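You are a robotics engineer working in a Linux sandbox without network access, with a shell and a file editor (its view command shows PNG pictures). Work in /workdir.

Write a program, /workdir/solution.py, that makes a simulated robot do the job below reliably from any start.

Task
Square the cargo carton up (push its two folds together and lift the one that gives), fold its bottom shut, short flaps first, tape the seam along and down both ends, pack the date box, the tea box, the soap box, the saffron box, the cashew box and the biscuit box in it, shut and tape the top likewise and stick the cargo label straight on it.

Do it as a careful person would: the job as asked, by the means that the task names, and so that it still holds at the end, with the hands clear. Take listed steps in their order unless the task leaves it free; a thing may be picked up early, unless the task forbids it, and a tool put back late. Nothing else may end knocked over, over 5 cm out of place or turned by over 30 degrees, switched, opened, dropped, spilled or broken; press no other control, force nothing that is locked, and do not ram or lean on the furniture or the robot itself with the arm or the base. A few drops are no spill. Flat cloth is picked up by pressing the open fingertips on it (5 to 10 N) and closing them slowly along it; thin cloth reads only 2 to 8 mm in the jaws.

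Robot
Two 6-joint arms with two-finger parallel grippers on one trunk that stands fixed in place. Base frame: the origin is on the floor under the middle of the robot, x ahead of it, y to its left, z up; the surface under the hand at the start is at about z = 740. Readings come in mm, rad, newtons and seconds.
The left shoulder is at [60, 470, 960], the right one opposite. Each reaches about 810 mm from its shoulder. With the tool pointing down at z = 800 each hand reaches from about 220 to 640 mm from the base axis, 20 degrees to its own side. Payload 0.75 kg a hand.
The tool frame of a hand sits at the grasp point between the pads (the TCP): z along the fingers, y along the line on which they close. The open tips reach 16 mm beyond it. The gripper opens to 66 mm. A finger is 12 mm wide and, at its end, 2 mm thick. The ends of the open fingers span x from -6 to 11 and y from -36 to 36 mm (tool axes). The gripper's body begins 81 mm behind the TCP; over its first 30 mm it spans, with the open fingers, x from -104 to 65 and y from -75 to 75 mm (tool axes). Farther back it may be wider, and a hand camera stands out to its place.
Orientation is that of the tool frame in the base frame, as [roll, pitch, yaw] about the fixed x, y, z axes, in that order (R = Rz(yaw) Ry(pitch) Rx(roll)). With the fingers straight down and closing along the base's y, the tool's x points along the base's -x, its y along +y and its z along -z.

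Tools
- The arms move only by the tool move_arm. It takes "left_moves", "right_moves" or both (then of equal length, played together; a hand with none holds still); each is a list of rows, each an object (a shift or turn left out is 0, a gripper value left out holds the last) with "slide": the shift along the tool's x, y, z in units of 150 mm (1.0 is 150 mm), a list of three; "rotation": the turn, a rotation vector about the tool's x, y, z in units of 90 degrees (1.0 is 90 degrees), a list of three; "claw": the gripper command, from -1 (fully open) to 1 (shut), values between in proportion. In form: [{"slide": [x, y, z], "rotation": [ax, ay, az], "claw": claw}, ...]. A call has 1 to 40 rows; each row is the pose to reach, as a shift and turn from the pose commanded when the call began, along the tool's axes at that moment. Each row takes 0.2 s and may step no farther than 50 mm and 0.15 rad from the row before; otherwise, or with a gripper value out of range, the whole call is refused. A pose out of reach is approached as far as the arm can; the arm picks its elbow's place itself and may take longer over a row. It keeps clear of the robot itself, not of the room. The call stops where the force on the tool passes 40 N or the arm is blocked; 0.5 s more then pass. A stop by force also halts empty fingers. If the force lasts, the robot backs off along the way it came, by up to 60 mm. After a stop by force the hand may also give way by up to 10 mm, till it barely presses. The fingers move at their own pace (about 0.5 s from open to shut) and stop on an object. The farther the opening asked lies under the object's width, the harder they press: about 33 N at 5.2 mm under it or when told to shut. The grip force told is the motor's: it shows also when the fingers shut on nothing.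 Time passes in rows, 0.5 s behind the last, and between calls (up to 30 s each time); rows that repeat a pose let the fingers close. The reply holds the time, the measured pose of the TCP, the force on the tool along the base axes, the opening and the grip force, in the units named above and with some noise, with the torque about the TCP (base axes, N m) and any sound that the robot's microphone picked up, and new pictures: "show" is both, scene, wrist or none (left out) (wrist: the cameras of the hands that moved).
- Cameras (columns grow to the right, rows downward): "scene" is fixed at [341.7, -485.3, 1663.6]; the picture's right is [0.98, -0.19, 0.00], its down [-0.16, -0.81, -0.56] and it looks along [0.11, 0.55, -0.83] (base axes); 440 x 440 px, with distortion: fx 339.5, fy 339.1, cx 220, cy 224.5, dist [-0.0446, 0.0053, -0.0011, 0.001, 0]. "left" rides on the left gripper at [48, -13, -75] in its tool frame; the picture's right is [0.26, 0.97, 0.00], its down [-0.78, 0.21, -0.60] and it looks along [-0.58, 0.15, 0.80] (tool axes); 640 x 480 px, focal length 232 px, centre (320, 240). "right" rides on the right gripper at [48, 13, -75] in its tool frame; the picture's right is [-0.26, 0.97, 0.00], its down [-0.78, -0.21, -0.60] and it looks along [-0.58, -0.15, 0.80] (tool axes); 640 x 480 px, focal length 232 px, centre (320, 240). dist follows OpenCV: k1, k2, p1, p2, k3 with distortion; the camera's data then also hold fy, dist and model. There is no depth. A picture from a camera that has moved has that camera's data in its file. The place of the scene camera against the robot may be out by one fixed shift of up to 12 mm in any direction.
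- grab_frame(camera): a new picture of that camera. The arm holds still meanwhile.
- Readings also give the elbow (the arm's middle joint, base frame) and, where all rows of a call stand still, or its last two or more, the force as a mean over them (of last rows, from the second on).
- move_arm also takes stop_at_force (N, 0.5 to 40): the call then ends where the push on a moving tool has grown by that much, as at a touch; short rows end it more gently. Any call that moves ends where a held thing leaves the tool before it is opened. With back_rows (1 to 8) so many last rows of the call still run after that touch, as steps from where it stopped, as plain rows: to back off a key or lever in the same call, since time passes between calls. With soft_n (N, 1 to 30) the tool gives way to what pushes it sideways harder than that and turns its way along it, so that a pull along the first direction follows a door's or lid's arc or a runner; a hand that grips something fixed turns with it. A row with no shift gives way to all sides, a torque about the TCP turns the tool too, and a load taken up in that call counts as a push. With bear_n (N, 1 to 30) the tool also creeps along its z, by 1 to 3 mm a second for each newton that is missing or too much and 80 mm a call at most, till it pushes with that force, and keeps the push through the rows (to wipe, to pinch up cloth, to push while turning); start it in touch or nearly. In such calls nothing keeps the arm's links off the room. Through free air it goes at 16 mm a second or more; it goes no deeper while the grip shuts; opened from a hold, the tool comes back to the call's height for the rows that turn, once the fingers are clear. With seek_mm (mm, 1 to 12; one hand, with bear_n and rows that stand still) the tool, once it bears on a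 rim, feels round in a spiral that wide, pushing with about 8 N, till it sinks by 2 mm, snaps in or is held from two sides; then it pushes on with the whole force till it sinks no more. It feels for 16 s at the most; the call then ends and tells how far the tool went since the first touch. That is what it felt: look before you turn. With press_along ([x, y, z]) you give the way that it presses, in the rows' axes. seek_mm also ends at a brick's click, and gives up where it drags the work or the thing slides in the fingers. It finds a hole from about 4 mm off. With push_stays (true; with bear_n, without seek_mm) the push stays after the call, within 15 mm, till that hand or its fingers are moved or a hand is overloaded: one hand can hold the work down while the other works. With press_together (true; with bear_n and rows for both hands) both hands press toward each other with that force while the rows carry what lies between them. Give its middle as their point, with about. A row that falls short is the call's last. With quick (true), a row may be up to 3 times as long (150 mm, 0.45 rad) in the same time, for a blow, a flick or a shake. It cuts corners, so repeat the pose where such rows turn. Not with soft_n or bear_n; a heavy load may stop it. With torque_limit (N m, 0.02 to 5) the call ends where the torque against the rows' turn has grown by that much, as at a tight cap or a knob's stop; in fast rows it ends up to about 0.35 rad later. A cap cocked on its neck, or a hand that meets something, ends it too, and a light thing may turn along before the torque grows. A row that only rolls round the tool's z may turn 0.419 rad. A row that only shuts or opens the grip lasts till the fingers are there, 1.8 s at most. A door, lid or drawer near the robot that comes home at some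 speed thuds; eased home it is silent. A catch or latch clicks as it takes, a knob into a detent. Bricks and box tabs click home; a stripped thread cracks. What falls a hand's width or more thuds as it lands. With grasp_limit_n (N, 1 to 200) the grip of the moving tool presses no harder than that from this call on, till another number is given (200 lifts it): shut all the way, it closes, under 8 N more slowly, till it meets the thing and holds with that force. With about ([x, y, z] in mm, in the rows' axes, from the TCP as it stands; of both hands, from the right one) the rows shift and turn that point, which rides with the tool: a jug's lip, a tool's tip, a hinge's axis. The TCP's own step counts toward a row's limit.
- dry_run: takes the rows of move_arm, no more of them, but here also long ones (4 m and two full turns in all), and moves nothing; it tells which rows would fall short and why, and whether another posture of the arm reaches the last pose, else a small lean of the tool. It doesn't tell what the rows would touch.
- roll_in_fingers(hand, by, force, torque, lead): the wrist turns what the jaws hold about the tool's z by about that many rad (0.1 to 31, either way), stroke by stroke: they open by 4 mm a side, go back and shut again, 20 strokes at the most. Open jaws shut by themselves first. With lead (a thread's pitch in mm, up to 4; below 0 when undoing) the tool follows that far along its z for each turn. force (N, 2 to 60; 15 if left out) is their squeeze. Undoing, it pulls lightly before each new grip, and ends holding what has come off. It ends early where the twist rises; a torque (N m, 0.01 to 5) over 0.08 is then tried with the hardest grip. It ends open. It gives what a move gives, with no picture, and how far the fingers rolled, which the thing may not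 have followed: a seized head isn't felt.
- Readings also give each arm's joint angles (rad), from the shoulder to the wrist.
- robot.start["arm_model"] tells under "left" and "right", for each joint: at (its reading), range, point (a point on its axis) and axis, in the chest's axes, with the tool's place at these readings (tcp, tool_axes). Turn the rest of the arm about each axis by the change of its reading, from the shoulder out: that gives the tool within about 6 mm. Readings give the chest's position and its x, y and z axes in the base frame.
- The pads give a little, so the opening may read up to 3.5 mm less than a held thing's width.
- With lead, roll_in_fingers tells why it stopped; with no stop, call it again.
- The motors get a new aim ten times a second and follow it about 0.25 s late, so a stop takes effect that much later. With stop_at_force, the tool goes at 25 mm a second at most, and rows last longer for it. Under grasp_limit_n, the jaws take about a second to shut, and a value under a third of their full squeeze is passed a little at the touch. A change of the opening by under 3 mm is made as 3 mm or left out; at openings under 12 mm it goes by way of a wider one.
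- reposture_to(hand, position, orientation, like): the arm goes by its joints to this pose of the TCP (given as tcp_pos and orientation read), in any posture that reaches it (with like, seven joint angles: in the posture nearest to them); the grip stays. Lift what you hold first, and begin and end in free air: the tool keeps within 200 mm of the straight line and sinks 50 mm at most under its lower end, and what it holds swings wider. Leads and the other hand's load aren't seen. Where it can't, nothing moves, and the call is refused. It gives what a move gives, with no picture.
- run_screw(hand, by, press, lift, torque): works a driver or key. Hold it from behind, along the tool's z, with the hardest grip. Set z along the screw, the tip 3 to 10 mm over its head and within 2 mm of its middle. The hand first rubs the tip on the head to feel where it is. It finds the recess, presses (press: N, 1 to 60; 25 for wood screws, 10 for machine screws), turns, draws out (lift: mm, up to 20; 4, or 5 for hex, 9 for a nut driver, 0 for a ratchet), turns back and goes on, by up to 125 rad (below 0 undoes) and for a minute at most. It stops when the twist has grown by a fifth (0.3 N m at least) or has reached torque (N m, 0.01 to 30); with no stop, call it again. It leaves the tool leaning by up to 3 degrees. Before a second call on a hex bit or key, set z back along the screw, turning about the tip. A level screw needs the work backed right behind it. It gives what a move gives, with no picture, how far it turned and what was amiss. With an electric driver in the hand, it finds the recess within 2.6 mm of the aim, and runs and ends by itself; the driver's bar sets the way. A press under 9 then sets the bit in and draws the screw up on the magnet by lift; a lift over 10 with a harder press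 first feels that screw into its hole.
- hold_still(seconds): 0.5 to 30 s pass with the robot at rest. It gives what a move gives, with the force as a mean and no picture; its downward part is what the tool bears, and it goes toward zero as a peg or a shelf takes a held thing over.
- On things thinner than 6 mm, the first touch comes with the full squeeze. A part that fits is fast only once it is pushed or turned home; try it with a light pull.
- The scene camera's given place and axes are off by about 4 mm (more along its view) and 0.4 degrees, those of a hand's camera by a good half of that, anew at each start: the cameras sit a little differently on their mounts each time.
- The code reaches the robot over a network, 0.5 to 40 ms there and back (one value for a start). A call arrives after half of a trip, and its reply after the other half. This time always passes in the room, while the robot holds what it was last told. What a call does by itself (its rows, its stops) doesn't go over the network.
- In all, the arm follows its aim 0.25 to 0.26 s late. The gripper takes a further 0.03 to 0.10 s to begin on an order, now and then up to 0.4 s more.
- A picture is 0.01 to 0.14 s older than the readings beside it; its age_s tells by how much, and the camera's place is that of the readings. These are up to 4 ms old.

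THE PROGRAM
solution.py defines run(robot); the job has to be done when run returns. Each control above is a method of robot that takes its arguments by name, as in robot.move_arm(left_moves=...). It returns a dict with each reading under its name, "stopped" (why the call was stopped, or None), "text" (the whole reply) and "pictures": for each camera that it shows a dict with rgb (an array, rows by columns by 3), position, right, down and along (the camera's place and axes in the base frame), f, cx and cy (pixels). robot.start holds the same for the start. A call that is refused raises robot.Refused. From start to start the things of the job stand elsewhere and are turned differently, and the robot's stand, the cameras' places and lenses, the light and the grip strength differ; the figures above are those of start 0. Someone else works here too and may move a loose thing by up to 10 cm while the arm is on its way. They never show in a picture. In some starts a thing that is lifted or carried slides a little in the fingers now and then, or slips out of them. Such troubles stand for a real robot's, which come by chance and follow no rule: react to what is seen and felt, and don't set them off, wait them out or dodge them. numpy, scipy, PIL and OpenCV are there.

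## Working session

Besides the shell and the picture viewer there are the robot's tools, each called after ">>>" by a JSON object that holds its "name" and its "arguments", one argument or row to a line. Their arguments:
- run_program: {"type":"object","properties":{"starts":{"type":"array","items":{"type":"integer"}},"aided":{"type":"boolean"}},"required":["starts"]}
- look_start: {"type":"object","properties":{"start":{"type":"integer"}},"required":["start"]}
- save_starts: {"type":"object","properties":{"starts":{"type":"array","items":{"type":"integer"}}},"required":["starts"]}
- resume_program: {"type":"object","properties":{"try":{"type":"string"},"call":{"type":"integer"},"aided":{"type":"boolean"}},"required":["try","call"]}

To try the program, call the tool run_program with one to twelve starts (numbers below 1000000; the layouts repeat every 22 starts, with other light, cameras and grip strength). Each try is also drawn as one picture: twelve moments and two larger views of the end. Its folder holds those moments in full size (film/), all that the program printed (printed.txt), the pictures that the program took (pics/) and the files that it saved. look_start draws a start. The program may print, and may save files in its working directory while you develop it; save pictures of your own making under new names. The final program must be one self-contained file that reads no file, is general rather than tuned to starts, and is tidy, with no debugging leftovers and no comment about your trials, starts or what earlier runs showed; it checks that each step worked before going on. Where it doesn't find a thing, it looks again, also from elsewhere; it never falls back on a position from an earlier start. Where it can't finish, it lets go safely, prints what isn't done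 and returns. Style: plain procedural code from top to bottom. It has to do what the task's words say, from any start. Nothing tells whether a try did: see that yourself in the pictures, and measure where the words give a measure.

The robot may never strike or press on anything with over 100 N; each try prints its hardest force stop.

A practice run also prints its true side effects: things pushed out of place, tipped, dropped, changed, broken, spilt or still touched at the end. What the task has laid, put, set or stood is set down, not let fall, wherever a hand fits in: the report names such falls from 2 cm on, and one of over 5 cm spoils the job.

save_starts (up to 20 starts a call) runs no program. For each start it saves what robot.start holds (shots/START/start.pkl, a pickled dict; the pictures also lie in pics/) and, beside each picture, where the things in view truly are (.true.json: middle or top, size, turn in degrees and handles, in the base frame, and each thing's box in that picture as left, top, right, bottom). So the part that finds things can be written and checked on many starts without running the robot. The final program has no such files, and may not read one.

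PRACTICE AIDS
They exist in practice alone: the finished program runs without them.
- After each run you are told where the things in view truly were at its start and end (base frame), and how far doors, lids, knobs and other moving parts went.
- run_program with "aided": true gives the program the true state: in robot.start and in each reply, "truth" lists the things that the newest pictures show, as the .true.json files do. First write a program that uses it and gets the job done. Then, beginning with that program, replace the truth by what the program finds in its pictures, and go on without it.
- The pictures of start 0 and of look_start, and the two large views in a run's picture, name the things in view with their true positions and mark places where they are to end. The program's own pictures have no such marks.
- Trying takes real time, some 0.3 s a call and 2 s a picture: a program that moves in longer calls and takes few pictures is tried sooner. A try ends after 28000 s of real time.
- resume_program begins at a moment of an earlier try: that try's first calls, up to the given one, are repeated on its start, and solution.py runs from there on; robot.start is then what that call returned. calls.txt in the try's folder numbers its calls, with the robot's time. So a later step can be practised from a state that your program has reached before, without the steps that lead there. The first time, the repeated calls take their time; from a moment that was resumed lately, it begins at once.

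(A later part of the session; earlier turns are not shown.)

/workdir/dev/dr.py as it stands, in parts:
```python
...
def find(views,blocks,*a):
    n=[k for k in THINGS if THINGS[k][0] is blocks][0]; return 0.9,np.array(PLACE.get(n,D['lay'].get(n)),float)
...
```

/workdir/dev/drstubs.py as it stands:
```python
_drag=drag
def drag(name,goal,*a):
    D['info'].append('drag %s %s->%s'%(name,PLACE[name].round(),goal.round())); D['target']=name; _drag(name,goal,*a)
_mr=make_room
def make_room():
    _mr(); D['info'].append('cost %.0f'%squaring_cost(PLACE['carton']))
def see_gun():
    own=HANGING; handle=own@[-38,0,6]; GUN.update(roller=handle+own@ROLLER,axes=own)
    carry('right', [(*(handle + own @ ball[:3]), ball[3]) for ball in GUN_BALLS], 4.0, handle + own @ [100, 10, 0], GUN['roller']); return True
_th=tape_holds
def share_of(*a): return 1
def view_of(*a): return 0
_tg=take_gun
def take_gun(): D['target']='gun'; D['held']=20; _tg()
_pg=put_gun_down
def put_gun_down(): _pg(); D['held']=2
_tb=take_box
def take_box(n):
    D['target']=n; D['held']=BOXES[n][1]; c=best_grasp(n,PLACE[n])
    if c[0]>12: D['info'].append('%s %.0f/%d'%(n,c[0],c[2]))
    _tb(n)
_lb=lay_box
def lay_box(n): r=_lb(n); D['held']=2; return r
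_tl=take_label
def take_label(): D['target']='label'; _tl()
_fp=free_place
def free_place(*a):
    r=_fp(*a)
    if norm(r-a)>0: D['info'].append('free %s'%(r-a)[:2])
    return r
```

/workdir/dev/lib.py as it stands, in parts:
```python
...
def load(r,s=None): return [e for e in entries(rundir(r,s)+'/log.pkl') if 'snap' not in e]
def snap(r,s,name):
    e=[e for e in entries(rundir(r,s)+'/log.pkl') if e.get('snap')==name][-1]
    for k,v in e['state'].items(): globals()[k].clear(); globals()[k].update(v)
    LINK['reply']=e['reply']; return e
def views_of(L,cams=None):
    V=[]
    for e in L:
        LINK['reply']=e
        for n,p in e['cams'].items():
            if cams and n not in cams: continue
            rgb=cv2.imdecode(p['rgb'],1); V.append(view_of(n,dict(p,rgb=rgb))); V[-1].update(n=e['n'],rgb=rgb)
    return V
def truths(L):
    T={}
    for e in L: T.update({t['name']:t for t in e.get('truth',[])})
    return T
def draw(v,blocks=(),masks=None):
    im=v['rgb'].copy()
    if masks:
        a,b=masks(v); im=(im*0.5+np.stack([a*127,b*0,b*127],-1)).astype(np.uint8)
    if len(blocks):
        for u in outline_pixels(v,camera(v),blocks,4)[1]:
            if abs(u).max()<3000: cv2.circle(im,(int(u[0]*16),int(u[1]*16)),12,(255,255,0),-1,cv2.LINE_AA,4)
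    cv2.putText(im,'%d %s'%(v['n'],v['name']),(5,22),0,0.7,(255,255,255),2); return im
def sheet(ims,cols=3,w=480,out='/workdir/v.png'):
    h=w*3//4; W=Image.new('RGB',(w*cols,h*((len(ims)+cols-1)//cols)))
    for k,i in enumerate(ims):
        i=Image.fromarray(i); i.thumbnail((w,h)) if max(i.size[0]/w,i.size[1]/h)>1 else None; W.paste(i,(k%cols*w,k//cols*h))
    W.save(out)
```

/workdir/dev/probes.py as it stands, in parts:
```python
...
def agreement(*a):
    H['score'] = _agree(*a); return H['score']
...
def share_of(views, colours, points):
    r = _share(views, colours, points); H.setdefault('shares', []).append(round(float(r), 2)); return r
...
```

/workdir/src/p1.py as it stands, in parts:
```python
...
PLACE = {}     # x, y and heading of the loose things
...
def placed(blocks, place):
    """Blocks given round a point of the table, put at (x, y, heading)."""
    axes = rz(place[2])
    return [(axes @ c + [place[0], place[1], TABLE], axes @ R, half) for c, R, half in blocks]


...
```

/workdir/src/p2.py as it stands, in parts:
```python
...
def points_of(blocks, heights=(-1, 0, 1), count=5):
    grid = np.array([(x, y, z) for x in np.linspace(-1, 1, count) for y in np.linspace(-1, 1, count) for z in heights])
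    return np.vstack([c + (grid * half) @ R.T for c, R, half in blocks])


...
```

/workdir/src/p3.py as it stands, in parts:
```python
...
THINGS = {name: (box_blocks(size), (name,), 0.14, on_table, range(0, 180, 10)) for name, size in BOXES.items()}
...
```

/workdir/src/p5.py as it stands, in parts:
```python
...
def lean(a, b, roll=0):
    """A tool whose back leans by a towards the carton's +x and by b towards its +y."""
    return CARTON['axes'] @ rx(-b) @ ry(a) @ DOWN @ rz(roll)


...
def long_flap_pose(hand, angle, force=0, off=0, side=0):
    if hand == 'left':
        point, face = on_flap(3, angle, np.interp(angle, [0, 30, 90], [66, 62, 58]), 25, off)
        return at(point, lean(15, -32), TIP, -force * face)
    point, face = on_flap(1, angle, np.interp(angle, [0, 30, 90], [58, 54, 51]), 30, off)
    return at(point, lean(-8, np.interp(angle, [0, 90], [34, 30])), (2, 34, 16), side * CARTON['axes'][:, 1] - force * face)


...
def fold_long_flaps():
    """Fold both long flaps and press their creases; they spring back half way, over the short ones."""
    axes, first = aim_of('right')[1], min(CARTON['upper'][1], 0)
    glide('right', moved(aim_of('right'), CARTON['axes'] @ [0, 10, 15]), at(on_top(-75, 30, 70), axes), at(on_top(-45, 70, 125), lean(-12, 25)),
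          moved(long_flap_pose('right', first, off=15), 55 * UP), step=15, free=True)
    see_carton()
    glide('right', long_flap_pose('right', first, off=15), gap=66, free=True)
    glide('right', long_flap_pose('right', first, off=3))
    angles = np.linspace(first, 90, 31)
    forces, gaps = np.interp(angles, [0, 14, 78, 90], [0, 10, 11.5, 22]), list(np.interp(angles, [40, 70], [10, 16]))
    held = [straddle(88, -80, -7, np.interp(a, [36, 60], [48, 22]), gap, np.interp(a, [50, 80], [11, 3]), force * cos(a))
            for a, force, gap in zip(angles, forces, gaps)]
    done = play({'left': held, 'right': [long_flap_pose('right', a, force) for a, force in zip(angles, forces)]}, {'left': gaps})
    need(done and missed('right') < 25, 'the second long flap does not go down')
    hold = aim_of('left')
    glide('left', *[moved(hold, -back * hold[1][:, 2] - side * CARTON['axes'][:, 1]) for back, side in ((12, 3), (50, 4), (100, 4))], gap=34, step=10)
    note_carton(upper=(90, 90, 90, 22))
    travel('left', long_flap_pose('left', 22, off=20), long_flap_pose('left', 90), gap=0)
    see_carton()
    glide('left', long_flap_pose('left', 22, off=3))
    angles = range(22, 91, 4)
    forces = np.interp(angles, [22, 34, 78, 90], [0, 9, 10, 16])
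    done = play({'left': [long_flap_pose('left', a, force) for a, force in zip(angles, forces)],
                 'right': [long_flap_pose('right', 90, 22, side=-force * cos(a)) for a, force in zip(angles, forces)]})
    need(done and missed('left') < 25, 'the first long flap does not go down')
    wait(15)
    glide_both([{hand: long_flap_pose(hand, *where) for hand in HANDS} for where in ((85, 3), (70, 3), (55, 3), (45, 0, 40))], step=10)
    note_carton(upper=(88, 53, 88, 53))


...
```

>>> {"name": "run_program", "arguments": {
  "starts": [0,3,8,14,18],
  "aided": true
}}

```text
start 0: the program ran to its end; ended at 1025 s after 485 calls; force stops 0; side effects: parcel label is still touched; picture: runs/084_start0/film.png
truly, at the start (base frame, mm): cargo carton middle [427.0, 107.0, 742.0], turned -73.0 degrees; date box middle [347.0, 339.0, 758.0], turned -76.0 degrees; cargo carton inside top [385.0, 94.0, 828.0], turned -73.0 degrees; tea box middle [352.0, 494.0, 760.0], turned -90.0 degrees; soap box middle [657.0, 161.0, 755.0], turned 98.0 degrees; saffron box middle [480.0, 331.0, 751.0], turned -47.0 degrees; cashew box middle [605.0, 279.0, 759.0], turned 175.0 degrees; biscuit box middle [533.0, 547.0, 757.0], turned 87.0 degrees; cargo label middle [360.0, -310.0, 815.0], turned -65.0 degrees; cargo carton front bottom flap middle [338.0, 80.0, 742.0], turned to 0.0 degrees (shut 90.0, open 0.0); cargo carton left bottom flap middle [331.0, 115.0, 749.0], turned to 0.0 degrees (shut 90.0, open 0.0); cargo carton back bottom flap middle [387.0, -83.0, 752.0], turned to 0.0 degrees (shut 90.0, open 0.0); cargo carton left wall middle [417.0, 141.0, 749.0], turned to 2.0 degrees (shut 90.0, open 0.0); cargo carton back wall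 middle [477.0, -55.0, 752.0], turned to 178.0 degrees (shut 90.0, open 0.0); cargo carton left top flap middle [503.0, 167.0, 749.0], turned to 0.0 degrees (shut 90.0, open 0.0); cargo carton front top flap middle [517.0, 135.0, 742.0], turned to 0.0 degrees (shut 90.0, open 0.0)
truly, at the end (base frame, mm): cargo carton middle [440.0, 33.0, 792.0], turned -31.0 degrees; cargo label middle [376.0, -78.0, 903.0], turned 59.0 degrees; cargo carton back top flap middle [373.0, -80.0, 843.0], turned to 90.2 degrees (shut 90.0, open 0.0); cargo carton right top flap middle [463.0, -83.0, 839.0], turned to 90.0 degrees (shut 90.0, open 0.0); cargo carton front top flap middle [418.0, -4.0, 843.0], turned to 90.3 degrees (shut 90.0, open 0.0); cargo carton left top flap middle [328.0, -1.0, 839.0], turned to 90.0 degrees (shut 90.0, open 0.0); cargo carton back wall middle [351.0, -116.0, 792.0], turned to 90.5 degrees (shut 90.0, open 0.0); cargo carton right wall middle [500.0, -105.0, 792.0], turned to 89.5 degrees (shut 90.0, open 0.0); cargo carton left wall middle [291.0, 21.0, 792.0], turned to 89.5 degrees (shut 90.0, open 0.0); label feeder middle [383.0, -299.0, 777.0], turned -65.0 degrees; red tape gun middle [717.0, -374.0, 769.0], turned 99.0 degrees; leaflet middle [833.0, 21.0, 873.0], turned -84.0 degrees
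truly, parts that move: cargo carton front bottom flap turns from 90 (shut) to 0 (open) degrees: 0 at the start, -1.5 to 90.3 on the way, 90 at the end; cargo carton left bottom flap turns from 90 (shut) to 0 (open) degrees: 0 at the start, 0 to 114.4 on the way, 89.7 at the end; cargo carton back bottom flap turns from 90 (shut) to 0 (open) degrees: 0 at the start, -2.4 to 90.3 on the way, 90 at the end; cargo carton left wall turns from 90 (shut) to 0 (open) degrees: 2 at the start, 2 to 108.4 on the way, 89.5 at the end; cargo carton back wall turns from 90 (shut) to 0 (open) degrees: 178 at the start, 45 to 178 on the way, 90.5 at the end; cargo carton left top flap turns from 90 (shut) to 0 (open) degrees: 0 at the start, 0 to 111.4 on the way, 90 at the end; cargo carton front top flap turns from 90 (shut) to 0 (open) degrees: 0 at the start, -1.7 to 90.3 on the way, 90.3 at the end; cargo carton back top flap turns from 90 (shut) to 0 (open) degrees: 0 at the start, -2.8 to 90.3 on the way, 90.2 at the end
Not done: label the carton is not to be seen as it should be

start 3: the program ran to its end; ended at 275 s after 129 calls; force stops 0; side effects: parcel left bottom is still touched; parcel back bottom is still touched; parcel front bottom is still touched; picture: runs/084_start3/film.png
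truly, at the start (base frame, mm): cargo carton middle [370.0, 135.0, 742.0], turned -90.0 degrees; date box middle [521.0, 504.0, 758.0], turned 2.0 degrees; cargo carton inside top [325.0, 135.0, 828.0], turned -90.0 degrees; tea box middle [239.0, 525.0, 760.0], turned 174.0 degrees; soap box middle [248.0, 326.0, 755.0], turned -170.0 degrees; saffron box middle [358.0, 539.0, 751.0], turned 24.0 degrees; cashew box middle [583.0, 352.0, 759.0], turned -19.0 degrees; biscuit box middle [385.0, 344.0, 757.0], turned 34.0 degrees; cargo label middle [270.0, -265.0, 815.0], turned -90.0 degrees; cargo carton back bottom flap middle [276.0, -35.0, 752.0], turned to 0.0 degrees (shut 90.0, open 0.0); cargo carton back wall middle [370.0, -35.0, 752.0], turned to 178.0 degrees (shut 90.0, open 0.0); cargo carton right bottom flap middle [280.0, -70.0, 745.0], turned to -0.0 degrees (shut 90.0, open 0.0); cargo carton right wall middle [370.0, -70.0, 745.0], turned to 2.0 degrees (shut 90.0, open 0.0); cargo carton front bottom flap middle [276.0, 135.0, 742.0], turned to 0.0 degrees (shut 90.0, open 0.0); cargo carton left bottom flap middle [280.0, 170.0, 749.0], turned to 0.0 degrees (shut 90.0, open 0.0); cargo carton back top flap middle [464.0, -35.0, 752.0], turned to 0.0 degrees (shut 90.0, open 0.0)
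truly, at the end (base frame, mm): cargo carton middle [395.0, -103.0, 876.0], turned -17.0 degrees; date box middle [521.0, 504.0, 758.0], turned 2.0 degrees; tea box middle [239.0, 525.0, 760.0], turned 174.0 degrees; soap box middle [248.0, 326.0, 755.0], turned -170.0 degrees; saffron box middle [358.0, 539.0, 751.0], turned 24.0 degrees; cashew box middle [583.0, 352.0, 759.0], turned -19.0 degrees; biscuit box middle [385.0, 344.0, 757.0], turned 34.0 degrees; cargo label middle [270.0, -265.0, 815.0], turned -90.0 degrees; cargo carton front bottom flap middle [405.0, -69.0, 952.0], turned to 54.7 degrees (shut 90.0, open 0.0); cargo carton left bottom flap middle [346.0, 1.0, 923.0], turned to 90.0 degrees (shut 90.0, open 0.0); cargo carton left wall middle [305.0, 15.0, 876.0], turned to 88.2 degrees (shut 90.0, open 0.0); cargo carton back bottom flap middle [447.0, 52.0, 969.0], turned to 13.6 degrees (shut 90.0, open 0.0); cargo carton back wall middle [450.0, 62.0, 876.0], turned to 91.8 degrees (shut 90.0, open 0.0); cargo carton right bottom flap middle [498.0, -42.0, 926.0], turned to 86.6 degrees (shut 90.0, open 0.0); cargo carton left top flap middle [305.0, 15.0, 786.0], turned to -0.0 degrees (shut 90.0, open 0.0); cargo carton back top flap middle [449.0, 61.0, 783.0], turned to 1.2 degrees (shut 90.0, open 0.0)
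truly, parts that move: cargo carton back bottom flap turns from 90 (shut) to 0 (open) degrees: 0 at the start, -2.5 to 33.8 on the way, 13.6 at the end; cargo carton back wall turns from 90 (shut) to 0 (open) degrees: 178 at the start, 45 to 178 on the way, 91.8 at the end; cargo carton right bottom flap turns from 90 (shut) to 0 (open) degrees: -0 at the start, -0 to 110.9 on the way, 86.6 at the end; cargo carton right wall turns from 90 (shut) to 0 (open) degrees: 2 at the start, 2 to 135 on the way, 87.7 at the end; cargo carton front bottom flap turns from 90 (shut) to 0 (open) degrees: 0 at the start, -1.5 to 54.7 on the way, 54.7 at the end; cargo carton left bottom flap turns from 90 (shut) to 0 (open) degrees: 0 at the start, 0 to 107.8 on the way, 90 at the end; cargo carton back top flap turns from 90 (shut) to 0 (open) degrees: 0 at the start, -0.9 to 1.2 on the way, 1.2 at the end; cargo carton left wall turns from 90 (shut) to 0 (open) degrees: 2 at the start, 2 to 135 on the way, 88.2 at the end
Not done: shut1 the second long flap does not go down

start 8: the program ran to its end; ended at 284 s after 135 calls; force stops 0; side effects: parcel front bottom is still touched; picture: runs/084_start8/film.png
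truly, at the start (base frame, mm): cargo carton middle [470.0, 135.0, 742.0], turned -90.0 degrees; date box middle [332.0, 373.0, 758.0], turned -104.0 degrees; cargo carton inside top [425.0, 135.0, 828.0], turned -90.0 degrees; tea box middle [381.0, 504.0, 760.0], turned -41.0 degrees; soap box middle [436.0, 312.0, 755.0], turned -176.0 degrees; saffron box middle [507.0, 466.0, 751.0], turned -133.0 degrees; cashew box middle [668.0, 293.0, 759.0], turned -91.0 degrees; biscuit box middle [719.0, 415.0, 757.0], turned 42.0 degrees; cargo label middle [370.0, -265.0, 815.0], turned -90.0 degrees; cargo carton back bottom flap middle [376.0, -35.0, 752.0], turned to 0.0 degrees (shut 90.0, open 0.0); cargo carton back wall middle [470.0, -35.0, 752.0], turned to 178.0 degrees (shut 90.0, open 0.0); cargo carton front bottom flap middle [376.0, 135.0, 742.0], turned to 0.0 degrees (shut 90.0, open 0.0); cargo carton left bottom flap middle [380.0, 170.0, 749.0], turned to 0.0 degrees (shut 90.0, open 0.0); cargo carton left wall middle [470.0, 170.0, 749.0], turned to 2.0 degrees (shut 90.0, open 0.0); label feeder middle [396.0, -265.0, 777.0], turned -90.0 degrees; cargo carton back top flap middle [564.0, -35.0, 752.0], turned to 0.0 degrees (shut 90.0, open 0.0)
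truly, at the end (base frame, mm): cargo carton middle [379.0, -110.0, 876.0], turned -20.0 degrees; date box middle [332.0, 373.0, 758.0], turned -104.0 degrees; cargo carton inside top [409.0, -28.0, 921.0], turned -20.0 degrees; tea box middle [381.0, 504.0, 760.0], turned -41.0 degrees; soap box middle [436.0, 312.0, 755.0], turned -176.0 degrees; saffron box middle [507.0, 466.0, 751.0], turned -133.0 degrees; cashew box middle [668.0, 293.0, 759.0], turned -91.0 degrees; biscuit box middle [719.0, 415.0, 757.0], turned 42.0 degrees; cargo label middle [370.0, -265.0, 815.0], turned -90.0 degrees; cargo carton front bottom flap middle [394.0, -69.0, 927.0], turned to 90.3 degrees (shut 90.0, open 0.0); cargo carton left bottom flap middle [335.0, -2.0, 923.0], turned to 90.0 degrees (shut 90.0, open 0.0); cargo carton left wall middle [295.0, 13.0, 876.0], turned to 89.5 degrees (shut 90.0, open 0.0); cargo carton front top flap middle [380.0, -108.0, 783.0], turned to 2.5 degrees (shut 90.0, open 0.0); cargo carton right bottom flap middle [483.0, -55.0, 923.0], turned to 90.0 degrees (shut 90.0, open 0.0); cargo carton left top flap middle [295.0, 13.0, 786.0], turned to 0.0 degrees (shut 90.0, open 0.0); cargo carton back bottom flap middle [436.0, 44.0, 969.0], turned to 13.0 degrees (shut 90.0, open 0.0)
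truly, parts that move: cargo carton back bottom flap turns from 90 (shut) to 0 (open) degrees: 0 at the start, -2.5 to 35.2 on the way, 13 at the end; cargo carton back wall turns from 90 (shut) to 0 (open) degrees: 178 at the start, 45 to 178 on the way, 90.5 at the end; cargo carton front bottom flap turns from 90 (shut) to 0 (open) degrees: 0 at the start, -1.5 to 90.3 on the way, 90.3 at the end; cargo carton left bottom flap turns from 90 (shut) to 0 (open) degrees: 0 at the start, -0.1 to 111.7 on the way, 90 at the end; cargo carton left wall turns from 90 (shut) to 0 (open) degrees: 2 at the start, 2 to 107.6 on the way, 89.5 at the end; cargo carton back top flap turns from 90 (shut) to 0 (open) degrees: 0 at the start, -0.9 to 0.1 on the way, -0.9 at the end; cargo carton left top flap turns from 90 (shut) to 0 (open) degrees: 0 at the start, 0 to 0 on the way, 0 at the end; cargo carton front top flap turns from 90 (shut) to 0 (open) degrees: 0 at the start, 0 to 2.6 on the way, 2.5 at the end
Not done: shut1 the carton is not to be seen as it should be

start 14: the program ran to its end; ended at 377 s after 181 calls; force stops 0; side effects: none; picture: runs/084_start14/film.png
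truly, at the start (base frame, mm): cargo carton middle [513.0, 170.0, 742.0], turned -89.0 degrees; date box middle [296.0, 331.0, 758.0], turned 13.0 degrees; cargo carton inside top [468.0, 170.0, 828.0], turned -89.0 degrees; tea box middle [477.0, 539.0, 760.0], turned -108.0 degrees; soap box middle [312.0, 448.0, 755.0], turned 37.0 degrees; saffron box middle [417.0, 385.0, 751.0], turned -177.0 degrees; cashew box middle [555.0, 346.0, 759.0], turned 10.0 degrees; biscuit box middle [633.0, 425.0, 757.0], turned 176.0 degrees; cargo label middle [312.0, -309.0, 815.0], turned -67.0 degrees; cargo carton back bottom flap middle [421.0, -1.0, 752.0], turned to 0.0 degrees (shut 90.0, open 0.0); cargo carton front bottom flap middle [419.0, 169.0, 742.0], turned to 0.0 degrees (shut 90.0, open 0.0); cargo carton left bottom flap middle [423.0, 205.0, 749.0], turned to 0.0 degrees (shut 90.0, open 0.0); cargo carton back wall middle [515.0, 1.0, 752.0], turned to 178.0 degrees (shut 90.0, open 0.0); cargo carton left wall middle [513.0, 206.0, 749.0], turned to 2.0 degrees (shut 90.0, open 0.0); label feeder middle [336.0, -298.0, 777.0], turned -67.0 degrees; cargo carton back top flap middle [609.0, 2.0, 752.0], turned to 0.0 degrees (shut 90.0, open 0.0)
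truly, at the end (base frame, mm): cargo carton middle [351.0, -107.0, 876.0], turned -30.0 degrees; date box middle [296.0, 331.0, 758.0], turned 13.0 degrees; tea box middle [477.0, 539.0, 760.0], turned -108.0 degrees; soap box middle [312.0, 448.0, 755.0], turned 37.0 degrees; saffron box middle [417.0, 385.0, 751.0], turned -177.0 degrees; cashew box middle [555.0, 346.0, 759.0], turned 10.0 degrees; biscuit box middle [633.0, 425.0, 757.0], turned 176.0 degrees; cargo label middle [312.0, -309.0, 815.0], turned -67.0 degrees; cargo carton back bottom flap middle [426.0, 11.0, 953.0], turned to 53.1 degrees (shut 90.0, open 0.0); cargo carton left bottom flap middle [328.0, 5.0, 924.0], turned to 88.9 degrees (shut 90.0, open 0.0); cargo carton back wall middle [443.0, 41.0, 876.0], turned to 92.2 degrees (shut 90.0, open 0.0); cargo carton front bottom flap middle [368.0, -77.0, 953.0], turned to 53.1 degrees (shut 90.0, open 0.0); cargo carton right bottom flap middle [466.0, -71.0, 924.0], turned to 88.9 degrees (shut 90.0, open 0.0); cargo carton left wall middle [292.0, 28.0, 876.0], turned to 87.8 degrees (shut 90.0, open 0.0); cargo carton back top flap middle [443.0, 41.0, 783.0], turned to -0.4 degrees (shut 90.0, open 0.0); cargo carton left top flap middle [292.0, 28.0, 787.0], turned to 0.0 degrees (shut 90.0, open 0.0)
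truly, parts that move: cargo carton back bottom flap turns from 90 (shut) to 0 (open) degrees: 0 at the start, -2.6 to 90.3 on the way, 53.1 at the end; cargo carton front bottom flap turns from 90 (shut) to 0 (open) degrees: 0 at the start, -1.5 to 90.3 on the way, 53.1 at the end; cargo carton left bottom flap turns from 90 (shut) to 0 (open) degrees: 0 at the start, 0 to 110.3 on the way, 88.9 at the end; cargo carton back wall turns from 90 (shut) to 0 (open) degrees: 178 at the start, 45 to 178 on the way, 92.2 at the end; cargo carton left wall turns from 90 (shut) to 0 (open) degrees: 2 at the start, 2 to 135 on the way, 87.8 at the end; cargo carton back top flap turns from 90 (shut) to 0 (open) degrees: 0 at the start, -1.4 to 0 on the way, -0.4 at the end; cargo carton left top flap turns from 90 (shut) to 0 (open) degrees: 0 at the start, 0 to 0 on the way, 0 at the end; cargo carton front top flap turns from 90 (shut) to 0 (open) degrees: 0 at the start, 0 to 3 on the way, 1.4 at the end
Not done: tape1 the gun is nowhere to be seen

start 18: the program ran to its end; ended at 1046 s after 469 calls; force stops 0; side effects: none; picture: runs/084_start18/film.png
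truly, at the start (base frame, mm): cargo carton middle [383.0, 102.0, 742.0], turned -86.0 degrees; date box middle [331.0, 334.0, 758.0], turned 96.0 degrees; cargo carton inside top [339.0, 99.0, 828.0], turned -86.0 degrees; tea box middle [611.0, 442.0, 760.0], turned 66.0 degrees; soap box middle [308.0, 450.0, 755.0], turned -153.0 degrees; saffron box middle [509.0, 342.0, 751.0], turned -74.0 degrees; cashew box middle [619.0, 307.0, 759.0], turned 99.0 degrees; biscuit box middle [452.0, 475.0, 757.0], turned -20.0 degrees; cargo label middle [292.0, -286.0, 815.0], turned -101.0 degrees; cargo carton back bottom flap middle [300.0, -74.0, 752.0], turned to 0.0 degrees (shut 90.0, open 0.0); cargo carton back wall middle [394.0, -68.0, 752.0], turned to 178.0 degrees (shut 90.0, open 0.0); cargo carton front bottom flap middle [289.0, 96.0, 742.0], turned to 0.0 degrees (shut 90.0, open 0.0); cargo carton left bottom flap middle [291.0, 131.0, 749.0], turned to 0.0 degrees (shut 90.0, open 0.0); cargo carton left wall middle [381.0, 137.0, 749.0], turned to 2.0 degrees (shut 90.0, open 0.0); cargo carton back top flap middle [488.0, -62.0, 752.0], turned to 0.0 degrees (shut 90.0, open 0.0); cargo carton front top flap middle [477.0, 108.0, 742.0], turned to 0.0 degrees (shut 90.0, open 0.0)
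truly, at the end (base frame, mm): cargo carton middle [457.0, 30.0, 792.0], turned -32.0 degrees; cargo label middle [383.0, -76.0, 845.0], turned 58.0 degrees; cargo carton left top flap middle [345.0, -3.0, 839.0], turned to 90.0 degrees (shut 90.0, open 0.0); cargo carton front top flap middle [434.0, -7.0, 843.0], turned to 90.2 degrees (shut 90.0, open 0.0); cargo carton back top flap middle [389.0, -82.0, 843.0], turned to 90.2 degrees (shut 90.0, open 0.0); cargo carton left wall middle [308.0, 20.0, 792.0], turned to 89.4 degrees (shut 90.0, open 0.0); cargo carton right top flap middle [478.0, -86.0, 839.0], turned to 90.0 degrees (shut 90.0, open 0.0); cargo carton back wall middle [367.0, -119.0, 792.0], turned to 90.6 degrees (shut 90.0, open 0.0); cargo carton back bottom flap middle [389.0, -82.0, 742.0], turned to 90.0 degrees (shut 90.0, open 0.0); cargo carton right wall middle [515.0, -109.0, 792.0], turned to 89.4 degrees (shut 90.0, open 0.0); label feeder middle [318.0, -291.0, 777.0], turned -101.0 degrees; red tape gun middle [520.0, -395.0, 769.0], turned 89.0 degrees; leaflet middle [780.0, -71.0, 873.0], turned -89.0 degrees
truly, parts that move: cargo carton back bottom flap turns from 90 (shut) to 0 (open) degrees: 0 at the start, -2.7 to 90.3 on the way, 90 at the end; cargo carton back wall turns from 90 (shut) to 0 (open) degrees: 178 at the start, 45 to 178 on the way, 90.6 at the end; cargo carton front bottom flap turns from 90 (shut) to 0 (open) degrees: 0 at the start, -1.4 to 90.3 on the way, 90 at the end; cargo carton left bottom flap turns from 90 (shut) to 0 (open) degrees: 0 at the start, 0 to 110.7 on the way, 89.7 at the end; cargo carton left wall turns from 90 (shut) to 0 (open) degrees: 2 at the start, 2 to 107.6 on the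 way, 89.4 at the end; cargo carton back top flap turns from 90 (shut) to 0 (open) degrees: 0 at the start, -1.3 to 90.3 on the way, 90.2 at the end; cargo carton front top flap turns from 90 (shut) to 0 (open) degrees: 0 at the start, -2.7 to 90.3 on the way, 90.2 at the end; cargo carton left top flap turns from 90 (shut) to 0 (open) degrees: 0 at the start, 0 to 111.1 on the way, 90 at the end
```

```bash
cd /workdir; for s in 18; do sed -n '/== tape1/,$p' runs/084_start$s/out.txt | grep -v "roll\| gun \[" | cut -c1-190; done; echo; tail -12 runs/084_start0/out.txt | cut -c1-200; echo; tail -12 runs/084_start14/out.txt | cut -c1-200
```

```text
139 == tape1 310 s
154 see lay_tape [416.4 -27.4 876.8] 152 skew 1 [80 54 89 53] moved 3 err [1.8 0.3 0.8] -0.3 true wall [88.4] tilt 90 bb53 fb53 lb89 rb89
160 see lay_tape [413.5 -31.9 876.8] 151 skew 2 [87 91 87 88] moved 5 err [-2.1 -0.1  0.8] -0.6 true wall [88.3] tilt 90 bb90 fb90 lb90 rb90
176 !! tape_seam/lay_tape:1421 None heard: snap
194 see tape_holds [418.5 -26.6 876.8] 152 skew 3 [88 91 84 91] moved 7 err [0.7 1.4 0.8] -0.2 true wall [88.4] tilt 90 bb90 fb90 lb90 rb90
195 tape True [0.72, 0.0, 0.66, 0.9, 0.2, 0.0, 0.91, 0.88, 0.0, 0.91, 0.8, 0.0, 0.91, 0.52]
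195 == flip 438 s
200 see turn_over [417.4 -29.1 876.8] 151 skew 4 [89 89 86 92] moved 3 err [-2.3  0.1  0.8] -0.9 true wall [88.4] tilt 90 bb90 fb90 lb90 rb90
212 see turn_over [401.2   9.7 792.5] 87 skew -3 [-1  0  0  0] moved 3 err [-0.4  2.1  0.5] -0.2 true wall [88.2] tilt 90 lb90 rb90
212 == pack 473 s
214 !! pack/take_box/travel:461 None left hand out of reach, approached as far as the arm can: row 16 (row 16: the arm can't take that pose from this posture; short by 12.0 mm and 0.07 rad)
226 see lay_box [402.    9.7 792.5] 86 skew -3 [-1  1  4  3] moved 1 err [0.4 1.1 0.5] -0.9 true wall [88.2] tilt 90 bb90 lb90 rb90
232 laid date True [ 51.  37. -80.] y-1 t0
244 see lay_box [402.4  10.2 792.5] 86 skew -3 [0 2 4 3] moved 1 err [-0.2  1.9  0.5] -0.9 true wall [88.2] tilt 90 bb90 fb90 lb90 rb90
250 laid tea True [ 54. -44. -78.] y1 t0
262 see lay_box [403.4   9.4 792.5] 85 skew -4 [2 8 0 5] moved 1 err [0.8 0.5 0.5] -1.6 true wall [88.2] tilt 90 bb90 fb90 rb90
268 laid soap True [-49.  34. -83.] y-1 t0
280 see lay_box [403.7   9.2 792.5] 85 skew -4 [ 2 10  1  4] moved 0 err [1.1 0.  0.5] -1.8 true wall [88.2] tilt 90 bb90 fb90 rb90
286 laid saffron True [-56. -38. -87.] y1 t0
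298 see lay_box [404.3   9.  792.5] 85 skew -4 [ 1 17  0  2] moved 1 err [1.7 0.1 0.5] -1.6 true wall [88.2] tilt 90 bb90 fb90 rb90
304 laid cashew True [-52.  44. -49.] y-0 t0
318 see lay_box [404.3   9.1 792.5] 85 skew -4 [ 1 18  0  2] moved 0 err [ 1.7 -0.   0.5] -1.7 true wall [88.2] tilt 90 fb90 rb90
324 laid biscuit True [-51. -45. -58.] y-1 t0
325 == slide 678 s
331 see slide_carton [401.6   6.7 792.5] 87 skew -2 [2 6 4 0] moved 4 err [-1.  -3.3  0.5] -0.2 true wall [88.2] tilt 90 fb90 rb90
339 see slide_carton [405.2 -42.  792.5] 145 skew -0 [ 4  0 -1 -1] moved 7 err [ 1.6 -1.4  0.5] -0.3 true wall [88.3] tilt 90 bb90 fb90 rb90
339 == shut2 707 s
344 see fold_short_flaps [406.4 -38.1 792.5] 144 skew -1 [1 1 0 1] moved 4 err [2.7 2.5 0.5] -0.5 true wall [88.3] tilt 90 bb90 rb90
354 see trap_short_flaps [406.5 -42.8 792.5] 145 skew -1 [49  2 96 -5] moved 5 err [ 1.7 -1.4  0.5] 0.1 true wall [88.3] tilt 90 fb90 lb90 lt57 rb90 rt105
361 see fold_long_flaps [405.  -40.8 792.5] 147 skew -3 [92  1 91 42] moved 2 err [-3.8  4.2  0.5] 1.6 true wall [88.3] tilt 90 bb90 fb90 lb90 ft39 lt91 rb90 rt84
370 see fold_long_flaps [399.9 -40.2 792.5] 148 skew -2 [90 92 87 21] moved 5 err [-5.7  3.2  0.5] -0.1 true wall [89.4] tilt 90 bb90 bt90 ft21 lt90 rb90 rt90
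377 see shut_flaps [398.9 -39.3 792.5] 147 skew -5 [88 53 92 55] moved 1 err [-8.9  5.4  0.5] -1.2 true wall [89.4] tilt 90 bt53 ft53 lt88 rb90 rt88
377 == tape2 804 s
392 see lay_tape [404.6 -41.5 792.5] 148 skew -0 [82 51 83 54] moved 6 err [0.6 0.9 0.5] 0.1 true wall [89.4] tilt 90 bb90 fb90 bt53 ft53 lt88 rb90 rt88
398 see lay_tape [405.4 -44.1 792.5] 148 skew -1 [ 86  96  92 100] moved 3 err [ 0.4 -0.7  0.5] -0.4 true wall [89.4] tilt 90 bb90 fb90 bt90 ft90 lt90 rb90 rt90
414 !! tape_seam/lay_tape:1421 None heard: snap
436 see tape_holds [403.6 -43.  792.5] 147 skew -0 [ 86  92  91 108] moved 2 err [-0.1 -0.4  0.5] -0.8 true wall [89.4] tilt 90 bt90 ft90 lt90 rt90
437 tape True [0.82, 0.0, 0.91, 0.91, 0.21, 0.91, 0.91, 0.85, 0.91, 0.91, 0.89, 0.91, 0.91, 0.91]
437 == home 949 s
437 == label 949 s
446 cargo label [290.0, -285.0, 945.0] y-101 t79 (0 ago) [ 268.9 -286.  1002.1] 0.0
450 see stick_label [402.8 -40.6 792.5] 148 skew 0 [ 86  86  84 107] moved 3 err [-0.7  1.9  0.5] -0.3 true wall [89.4] tilt 90 bt90 ft90 lt90 rt90
469 label [ 4. 44.  0.] y0.3 0 [844.0, 845.0]
469 == end 1046 s, cpu 63

439 !! tape_seam/lay_tape:1421 None heard: snap
439 roll [160 -74  70] [164  -1 -71] F [-1  4 -3]  SNAP
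440 roll [175 -20  75] [173   0 -19] F [ 1  0 -6]  
457 see tape_holds [402.6 -44.1 792.5] 148 skew -1 [87 84 89 87] moved 5  lt90 ft90 bt90 rt90
458 tape True [0.9, 0.0, 0.91, 0.91, 0.01, 0.91, 0.91, 0.55, 0.73, 0.91, 0.86, 0.06, 0.91, 0.91]
458 == home 968 s
458 drag gun [ 638.9 -427.4   81. ] [ 746.6 -478.6   92.3]
467 locate gun [ 750.9 -463.    99. ] off 17 err [-5.5  1.  -0. ] calls 0
467 == label 984 s
476 cargo label [360.0, -311.0, 947.0] y-65 t75 (0 ago) [ 349.4 -321.1 1003.2] 0.0
485 NEED see_carton/see_carton/need:1740 the carton is not to be seen as it should be
485 == end 1025 s, cpu 69

105 see carry_by_flap [505.   18.7 828.2] 79 skew -5 [0 0 0 0] moved 4 err [-0.9 -5.4 -0.2] 0.0 true wall [92.0] tilt 0 
115 see carry_by_flap [392.6 -35.9 876.8] 149 skew 5 [-2 -1  2  1] moved 8 err [ 3.5 -4.4  0.8] 1.9 true wall [83.5] tilt 90 
115 == shut1 247 s
120 see fold_short_flaps [391.8 -34.9 876.8] 147 skew 7 [0 0 2 1] moved 1 err [-1.3 -0.3  0.8] 0.0 true wall [83.5] tilt 90 
130 see trap_short_flaps [390.9 -29.6 876.8] 146 skew 3 [50 -1 98  1] moved 5 err [-3.1  1.6 -0.2] 0.1 true wall [87.7] tilt 90 lb56 rb111
133 !! shut_flaps/trap_short_flaps:1241 stopped in row 13 (left hand): the held thing left the tool; the commanded pose is now the measured one 
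138 see fold_long_flaps [392.8 -29.9 876.8] 146 skew 3 [88  1 90 39] moved 2 err [-2.2  4.3  0.8] -0.3 true wall [87.7] tilt 90 bb35 lb89 rb89
147 see fold_long_flaps [394.1 -29.7 876.8] 150 skew 3 [90 94 93 23] moved 1 err [-5.5  6.4  0.8] -0.3 true wall [87.8] tilt 90 bb16 fb90 lb90 rb90
154 see shut_flaps [397.1 -31.6 876.8] 150 skew 3 [88 53 89 57] moved 4 err [-3.6  3.6  0.8] -0.4 true wall [87.8] tilt 90 bb53 fb53 lb89 rb89
154 == tape1 340 s
181 NEED locate/locate/need:1740 the gun is nowhere to be seen
181 == end 377 s, cpu 53
```

View /workdir/runs/084_start18/film.png

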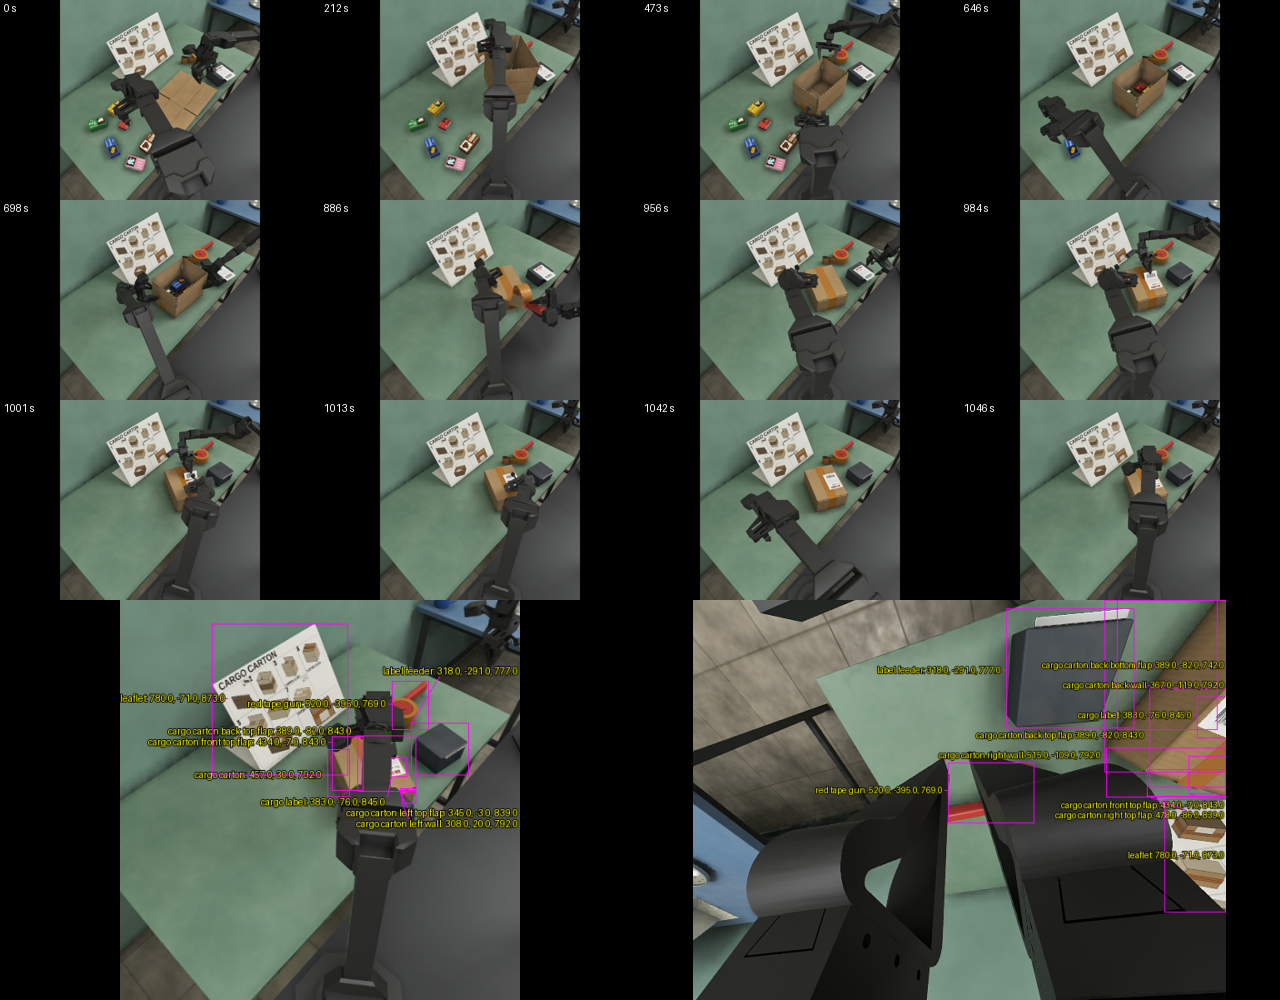

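```bash
cd /workdir; for s in 3 8 14 18 0; do echo "## $s"; n=$(grep -m1 "see fold_long_flaps" runs/084_start$s/out.txt | cut -d' ' -f1); python3 dev/v.py 084 $s $((n-5)) $((n+14)) | grep -v travel | cut -c1-170; done
```

```text
## 3
119 trap_short_flaps:1237 L(0 2 0) F(1 -2 9) g44 C=(339 -99 876) y-34 t90 rb=110 w=88 lb=104 bb=-2 fb=-1
120 trap_short_flaps:1241 L(-1 -1 3) F(-2 3 14) g11 C=(340 -101 876) y-34 t90 rb=111 lb=89 bb=34
121 fold_long_flaps:1248 R(-1 -1 4) F(2 3 0) g0
125 fold_long_flaps:1251 R(1 0 1) F(1 1 1) g66 rb=88
126 fold_long_flaps:1252 R(1 -1 0) F(-2 -2 -1) g66
127 fold_long_flaps:1257 L(-3 -6 2) F(-1 3 3) g11 R(-15 -35 51) F(-1 -4 2) g65 C=(348 -104 876) y-33 t90 fb=16 bb=33 rb=89
128 fold_long_flaps:1257 L(-8 -13 2) F(-1 3 1) g10 R(-10 -25 58) F(-1 -5 1) g65 C=(393 -105 876) y-17 t90 fb=20 bb=28 bt=-1
129 fold_long_flaps:1257 L(-5 -3 2) F(-4 4 0) g16 R(2 8 33) F(-3 -7 36) g64 C=(395 -103 876) y-17 t90 fb=55 lb=90 bb=14 rb=87
## 8
117 trap_short_flaps:1241 L(-0 1 4) F(-1 1 3) g11 C=(338 -103 876) y-34 t90 rb=108 w=88 lb=101 bb=34 fb=-2
118 trap_short_flaps:1241 L(0 0 3) F(-2 4 10) g10 lb=90 bb=35
119 fold_long_flaps:1248 R(-4 3 12) F(2 1 1) g0 C=(338 -104 876) y-34 t90 lb=89 fb=-1 bt=-1
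123 fold_long_flaps:1251 R(-3 1 4) F(-0 0 2) g66 rb=89
124 fold_long_flaps:1252 R(-1 0 1) F(-3 -2 -1) g66 fb=0
125 fold_long_flaps:1257 L(-4 -7 3) F(0 -6 -4) g15 R(-3 1 0) F(2 2 18) g66 C=(379 -110 876) y-20 t90 fb=90 lb=90 bb=14 ft=3 rb=90
126 fold_long_flaps:1260 L(1 1 7) F(0 -2 -2) g34 w=90 ft=2 bb=13
## 14
133 trap_short_flaps:1241 L(0 0 4) F(-1 1 2) g11 C=(341 -103 876) y-34 t90 rb=110 w=88 lb=100 bb=34 fb=-2
134 trap_short_flaps:1241 L(1 -1 4) F(-2 2 11) g10 rb=109 lb=93 bb=35
135 fold_long_flaps:1248 R(-5 6 12) F(2 1 1) g0 lb=89 bt=-1 rb=89
139 fold_long_flaps:1251 R(-3 2 5) F(1 0 3) g66
140 fold_long_flaps:1252 R(-1 -0 -0) F(-4 -4 -0) g66 fb=2
141 fold_long_flaps:1257 L(-3 -5 5) F(-0 -5 -1) g16 R(1 -3 -0) F(4 1 18) g66 C=(350 -108 876) y-30 t90 fb=90 lb=90 bb=17 rb=90 ft=3
142 fold_long_flaps:1260 L(0 0 7) F(0 -0 -1) g34 bb=16
148 fold_long_flaps:1264 L(0 1 3) F(4 -3 0) g0 bb=17
149 fold_long_flaps:1267 L(-5 -1 -2) F(-1 -1 16) g0 R(-0 0 -1) F(0 3 20) g66 C=(350 -107 876) y-30 t90 bb=90 ft=2
150 fold_long_flaps:1270 C=(350 -108 876) y-30 t90
151 fold_long_flaps:1271 L(-2 1 1) F(1 -1 -2) g0 R(-0 1 1) F(3 2 0) g66 C=(351 -107 876) y-30 t90 fb=53 bb=53 lb=89 rb=89 ft=1 bt=-0
## 18
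118 trap_short_flaps:1237 L(1 2 -3) F(1 -2 7) g44 C=(356 -100 876) y-35 t90 rb=111 w=88 lb=110 bb=-2 fb=-1
119 trap_short_flaps:1241 L(0 1 2) F(-3 6 15) g10 C=(357 -100 876) y-35 t90 lb=93 bb=37
120 fold_long_flaps:1248 R(2 -1 0) F(2 3 0) g0 C=(356 -101 876) y-35 t90 bt=-1
124 fold_long_flaps:1251 R(0 -1 1) F(-1 1 2) g66 rb=94
125 fold_long_flaps:1252 R(1 -2 -1) F(-2 -4 -1) g66 fb=0
126 fold_long_flaps:1257 L(-2 -3 2) F(-1 -2 1) g16 R(-0 -2 -1) F(2 2 19) g66 C=(375 -107 876) y-29 t90 fb=90 lb=90 bb=19 rb=90 ft=4
127 fold_long_flaps:1260 L(0 0 -0) F(2 -2 -1) g34 C=(375 -107 876) y-28 t90
133 fold_long_flaps:1264 L(-0 -0 -1) F(4 -4 1) g0
134 fold_long_flaps:1267 L(-4 -0 -3) F(-1 -0 16) g0 R(-7 3 -2) F(-2 2 23) g66 C=(377 -103 876) y-28 t90 bb=90 ft=1
135 fold_long_flaps:1270 C=(377 -104 876) y-28 t90 ft=2
136 fold_long_flaps:1271 L(-0 0 -1) F(0 0 -2) g0 R(-1 -1 0) F(2 2 0) g66 C=(379 -104 876) y-28 t90 bb=53 fb=53 lb=89 rb=89 ft=1
137 see_carton:943 bt=0
## 0
115 fold_long_flaps:1248 R(-0 1 -0) F(2 2 1) g0 C=(342 -101 876) y-34 t90 lb=97 fb=-2 w=88 bb=38 bt=-1
121 fold_long_flaps:1251 R(-0 -1 -1) F(0 0 2) g66 rb=98
122 fold_long_flaps:1252 R(0 1 -1) F(-2 -2 -1) g66 fb=-1 rb=97
123 fold_long_flaps:1257 L(-5 -5 1) F(-1 -4 2) g15 R(1 -2 -2) F(3 1 18) g66 C=(355 -108 876) y-28 t90 fb=90 lb=93 bb=20 rb=90 ft=4
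124 fold_long_flaps:1260 L(0 1 -2) F(1 -2 -2) g34 C=(355 -107 876) y-27 t90 lb=90 w=89 ft=5 bb=18
129 see_carton:943 bt=-3
130 fold_long_flaps:1264 L(0 -0 0) F(5 -3 -1) g0
131 fold_long_flaps:1267 L(-4 -1 -2) F(-1 2 17) g0 R(-1 1 -2) F(1 2 21) g66 C=(357 -104 876) y-27 t90 bb=90 ft=2 bt=-0
132 fold_long_flaps:1270 C=(356 -105 876) y-27 t90 ft=3 bt=-1
133 fold_long_flaps:1271 L(-1 -0 0) F(-0 -1 -2) g0 R(0 2 -1) F(2 3 -0) g66 C=(357 -104 876) y-27 t90 bb=53 fb=53 lb=88 rb=88 ft=2 bt=0
```

```bash
cd /workdir; cat > dev/sub.py <<'E'
def sub(f,a,b):
    f='/workdir/src/%s.py'%f if '/' not in f else '/workdir/'+f
    s=open(f).read(); assert s.count(a)==1,(f,a,s.count(a)); open(f,'w').write(s.replace(a,b))
E
python3 - <<'E'
exec(open('/workdir/dev/sub.py').read())
sub('p5',"[66, 62, 58]), 25, off)","[66, 62, 58]), 75, off)")
sub('p5',"[58, 54, 51]), 30, off)","[62, 56, 52]), 85, off)")
sub('p5',"lean(-8, np.interp(angle, [0, 90], [34, 30]))","lean(-22, np.interp(angle, [0, 90], [34, 30]))")
sub('p5',"[0, 10, 11.5, 22]","[0, 9.5, 11, 22]")
E
python3 dev/dr.py 14 -v shut1,shut2 -to shut2 | grep -v "short_flaps" | cut -c1-200
```

```text
   shut_flaps/fold_long_flaps:86 24 r [ 257. -113. 1037.] [ 49  -8 113  35  50  59] {}
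   shut_flaps/fold_long_flaps:89 5 r [ 257. -113.  982.] [ 49  -5 120  41  41  50] {}
   shut_flaps/fold_long_flaps:90 2 r [ 264. -103.  982.] [ 49  -3 118  41  41  50] {}
   shut_flaps/fold_long_flaps:95 31 l [363.  85. 935.] [  66   15  107  -59   43 -117] r [295. -56. 925.] [ 50  13 108  42  39  50] {}
   shut_flaps/fold_long_flaps:98 12 l [ 294.  103. 1004.] [  75    3  110  -52   56 -122] {}
   fold_long_flaps/travel:461 47 l [ 386.   79. 1008.] [39 17 84 33 63 -2] {}
   shut_flaps/fold_long_flaps:102 2 l [ 377.   66. 1001.] [41 18 85 33 61 -1] {}
   shut_flaps/fold_long_flaps:105 18 l [356.  34. 943.] [46 22 89 35 51 -2] r [295. -56. 925.] [ 50  13 108  42  39  50] {}
   shut_flaps/fold_long_flaps:109 20 l [ 381.   71. 1014.] [40 17 83 33 63  0] r [271. -91. 990.] [ 49   0 112  37  45  55] {}
   shut_flaps/fold_long_flaps:86 24 r [ 257. -113.  953.] [ 49  -2 123  46  37  43] {}
   shut_flaps/fold_long_flaps:89 5 r [ 257. -113.  898.] [ 49   5 128  60  30  27] {}
   shut_flaps/fold_long_flaps:90 2 r [ 264. -103.  898.] [ 49   7 125  59  30  28] {}
   shut_flaps/fold_long_flaps:95 31 l [363.  85. 851.] [ 66  26 111 -74  38 -98] r [295. -56. 840.] [ 50  23 112  57  30  31] {}
   shut_flaps/fold_long_flaps:98 12 l [294. 103. 920.] [  75   11  117  -62   47 -105] {}
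   fold_long_flaps/travel:461 47 l [386.  79. 923.] [ 39  22  93  39  51 -12] {}
   shut_flaps/fold_long_flaps:102 2 l [377.  66. 917.] [ 41  23  93  39  49 -11] {}
   shut_flaps/fold_long_flaps:105 18 l [356.  34. 859.] [ 46  30  95  43  41 -14] r [295. -56. 840.] [ 50  23 112  57  30  31] {}
   shut_flaps/fold_long_flaps:109 20 l [381.  71. 930.] [ 40  22  92  38  51 -10] r [271. -91. 906.] [ 49   8 120  51  33  37] {}
14 649s cpu 15 drag carton [513. 170.   1.]->[520. 130. -12.] cost 2 | slide_carton:61 r strain -8; slide_carton:62 r strain -9; slide_carton:63 r strain -8; slide_carton:64 r strain -5
```

```bash
cd /workdir; cat > dev/t7.py <<'E'
exec(open('/workdir/dev/lib.py').read())
L=load('084',14); snap('084',14,'tape1'); print(PLACE['gun'],[t for t in truths(L).values() if 'gun' in t['name']])
V=views_of([e for e in L if e['n']>154]); print([(v['n'],v['name']) for v in V])
ims=[]
for a in ((0,1),(2,3)):
    vs=[V[i] for i in a]; s,p=find(vs,*THINGS['gun'],PLACE['gun']); B=placed(THINGS['gun'][0],p)
    print(s,p,[agreement([v],B,red_on_rest,5) for v in vs],[share_of([v],('red',),points_of(B[:1],(1,),14)) for v in vs]); ims+=[draw(v,B,red_on_rest) for v in vs]
sheet(ims+[V[1]['rgb'],V[2]['rgb']])
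E
python3 dev/t7.py
```

```text
[ 522.7 -412.    73.8] [{'name': 'red tape gun', 'centre': [534.0, -318.0, 769.0], 'size': [307.0, 125.0, 58.0], 'yaw': 74.0, 'tilt': 0, 'foot_top_z': [740.0, 798.0], 'handles': [[525.0, -413.0, 769.0]]}]
[(156, 'scene'), (157, 'right'), (159, 'right'), (160, 'scene'), (162, 'right'), (164, 'right'), (165, 'scene'), (167, 'right'), (168, 'scene'), (170, 'right'), (172, 'right'), (173, 'scene'), (175, 'right'), (176, 'scene'), (178, 'right'), (180, 'right'), (181, 'scene')]
0.35366517 [ 522.6 -411.6   73.8] [np.float32(0.0), np.float32(0.69382554)] [np.float32(0.0), np.float32(0.77048844)]
0.4254197 [ 522.3 -412.3   73.6] [np.float32(0.89640915), np.float32(0.0)] [np.float32(0.79770035), np.float32(0.0)]
```

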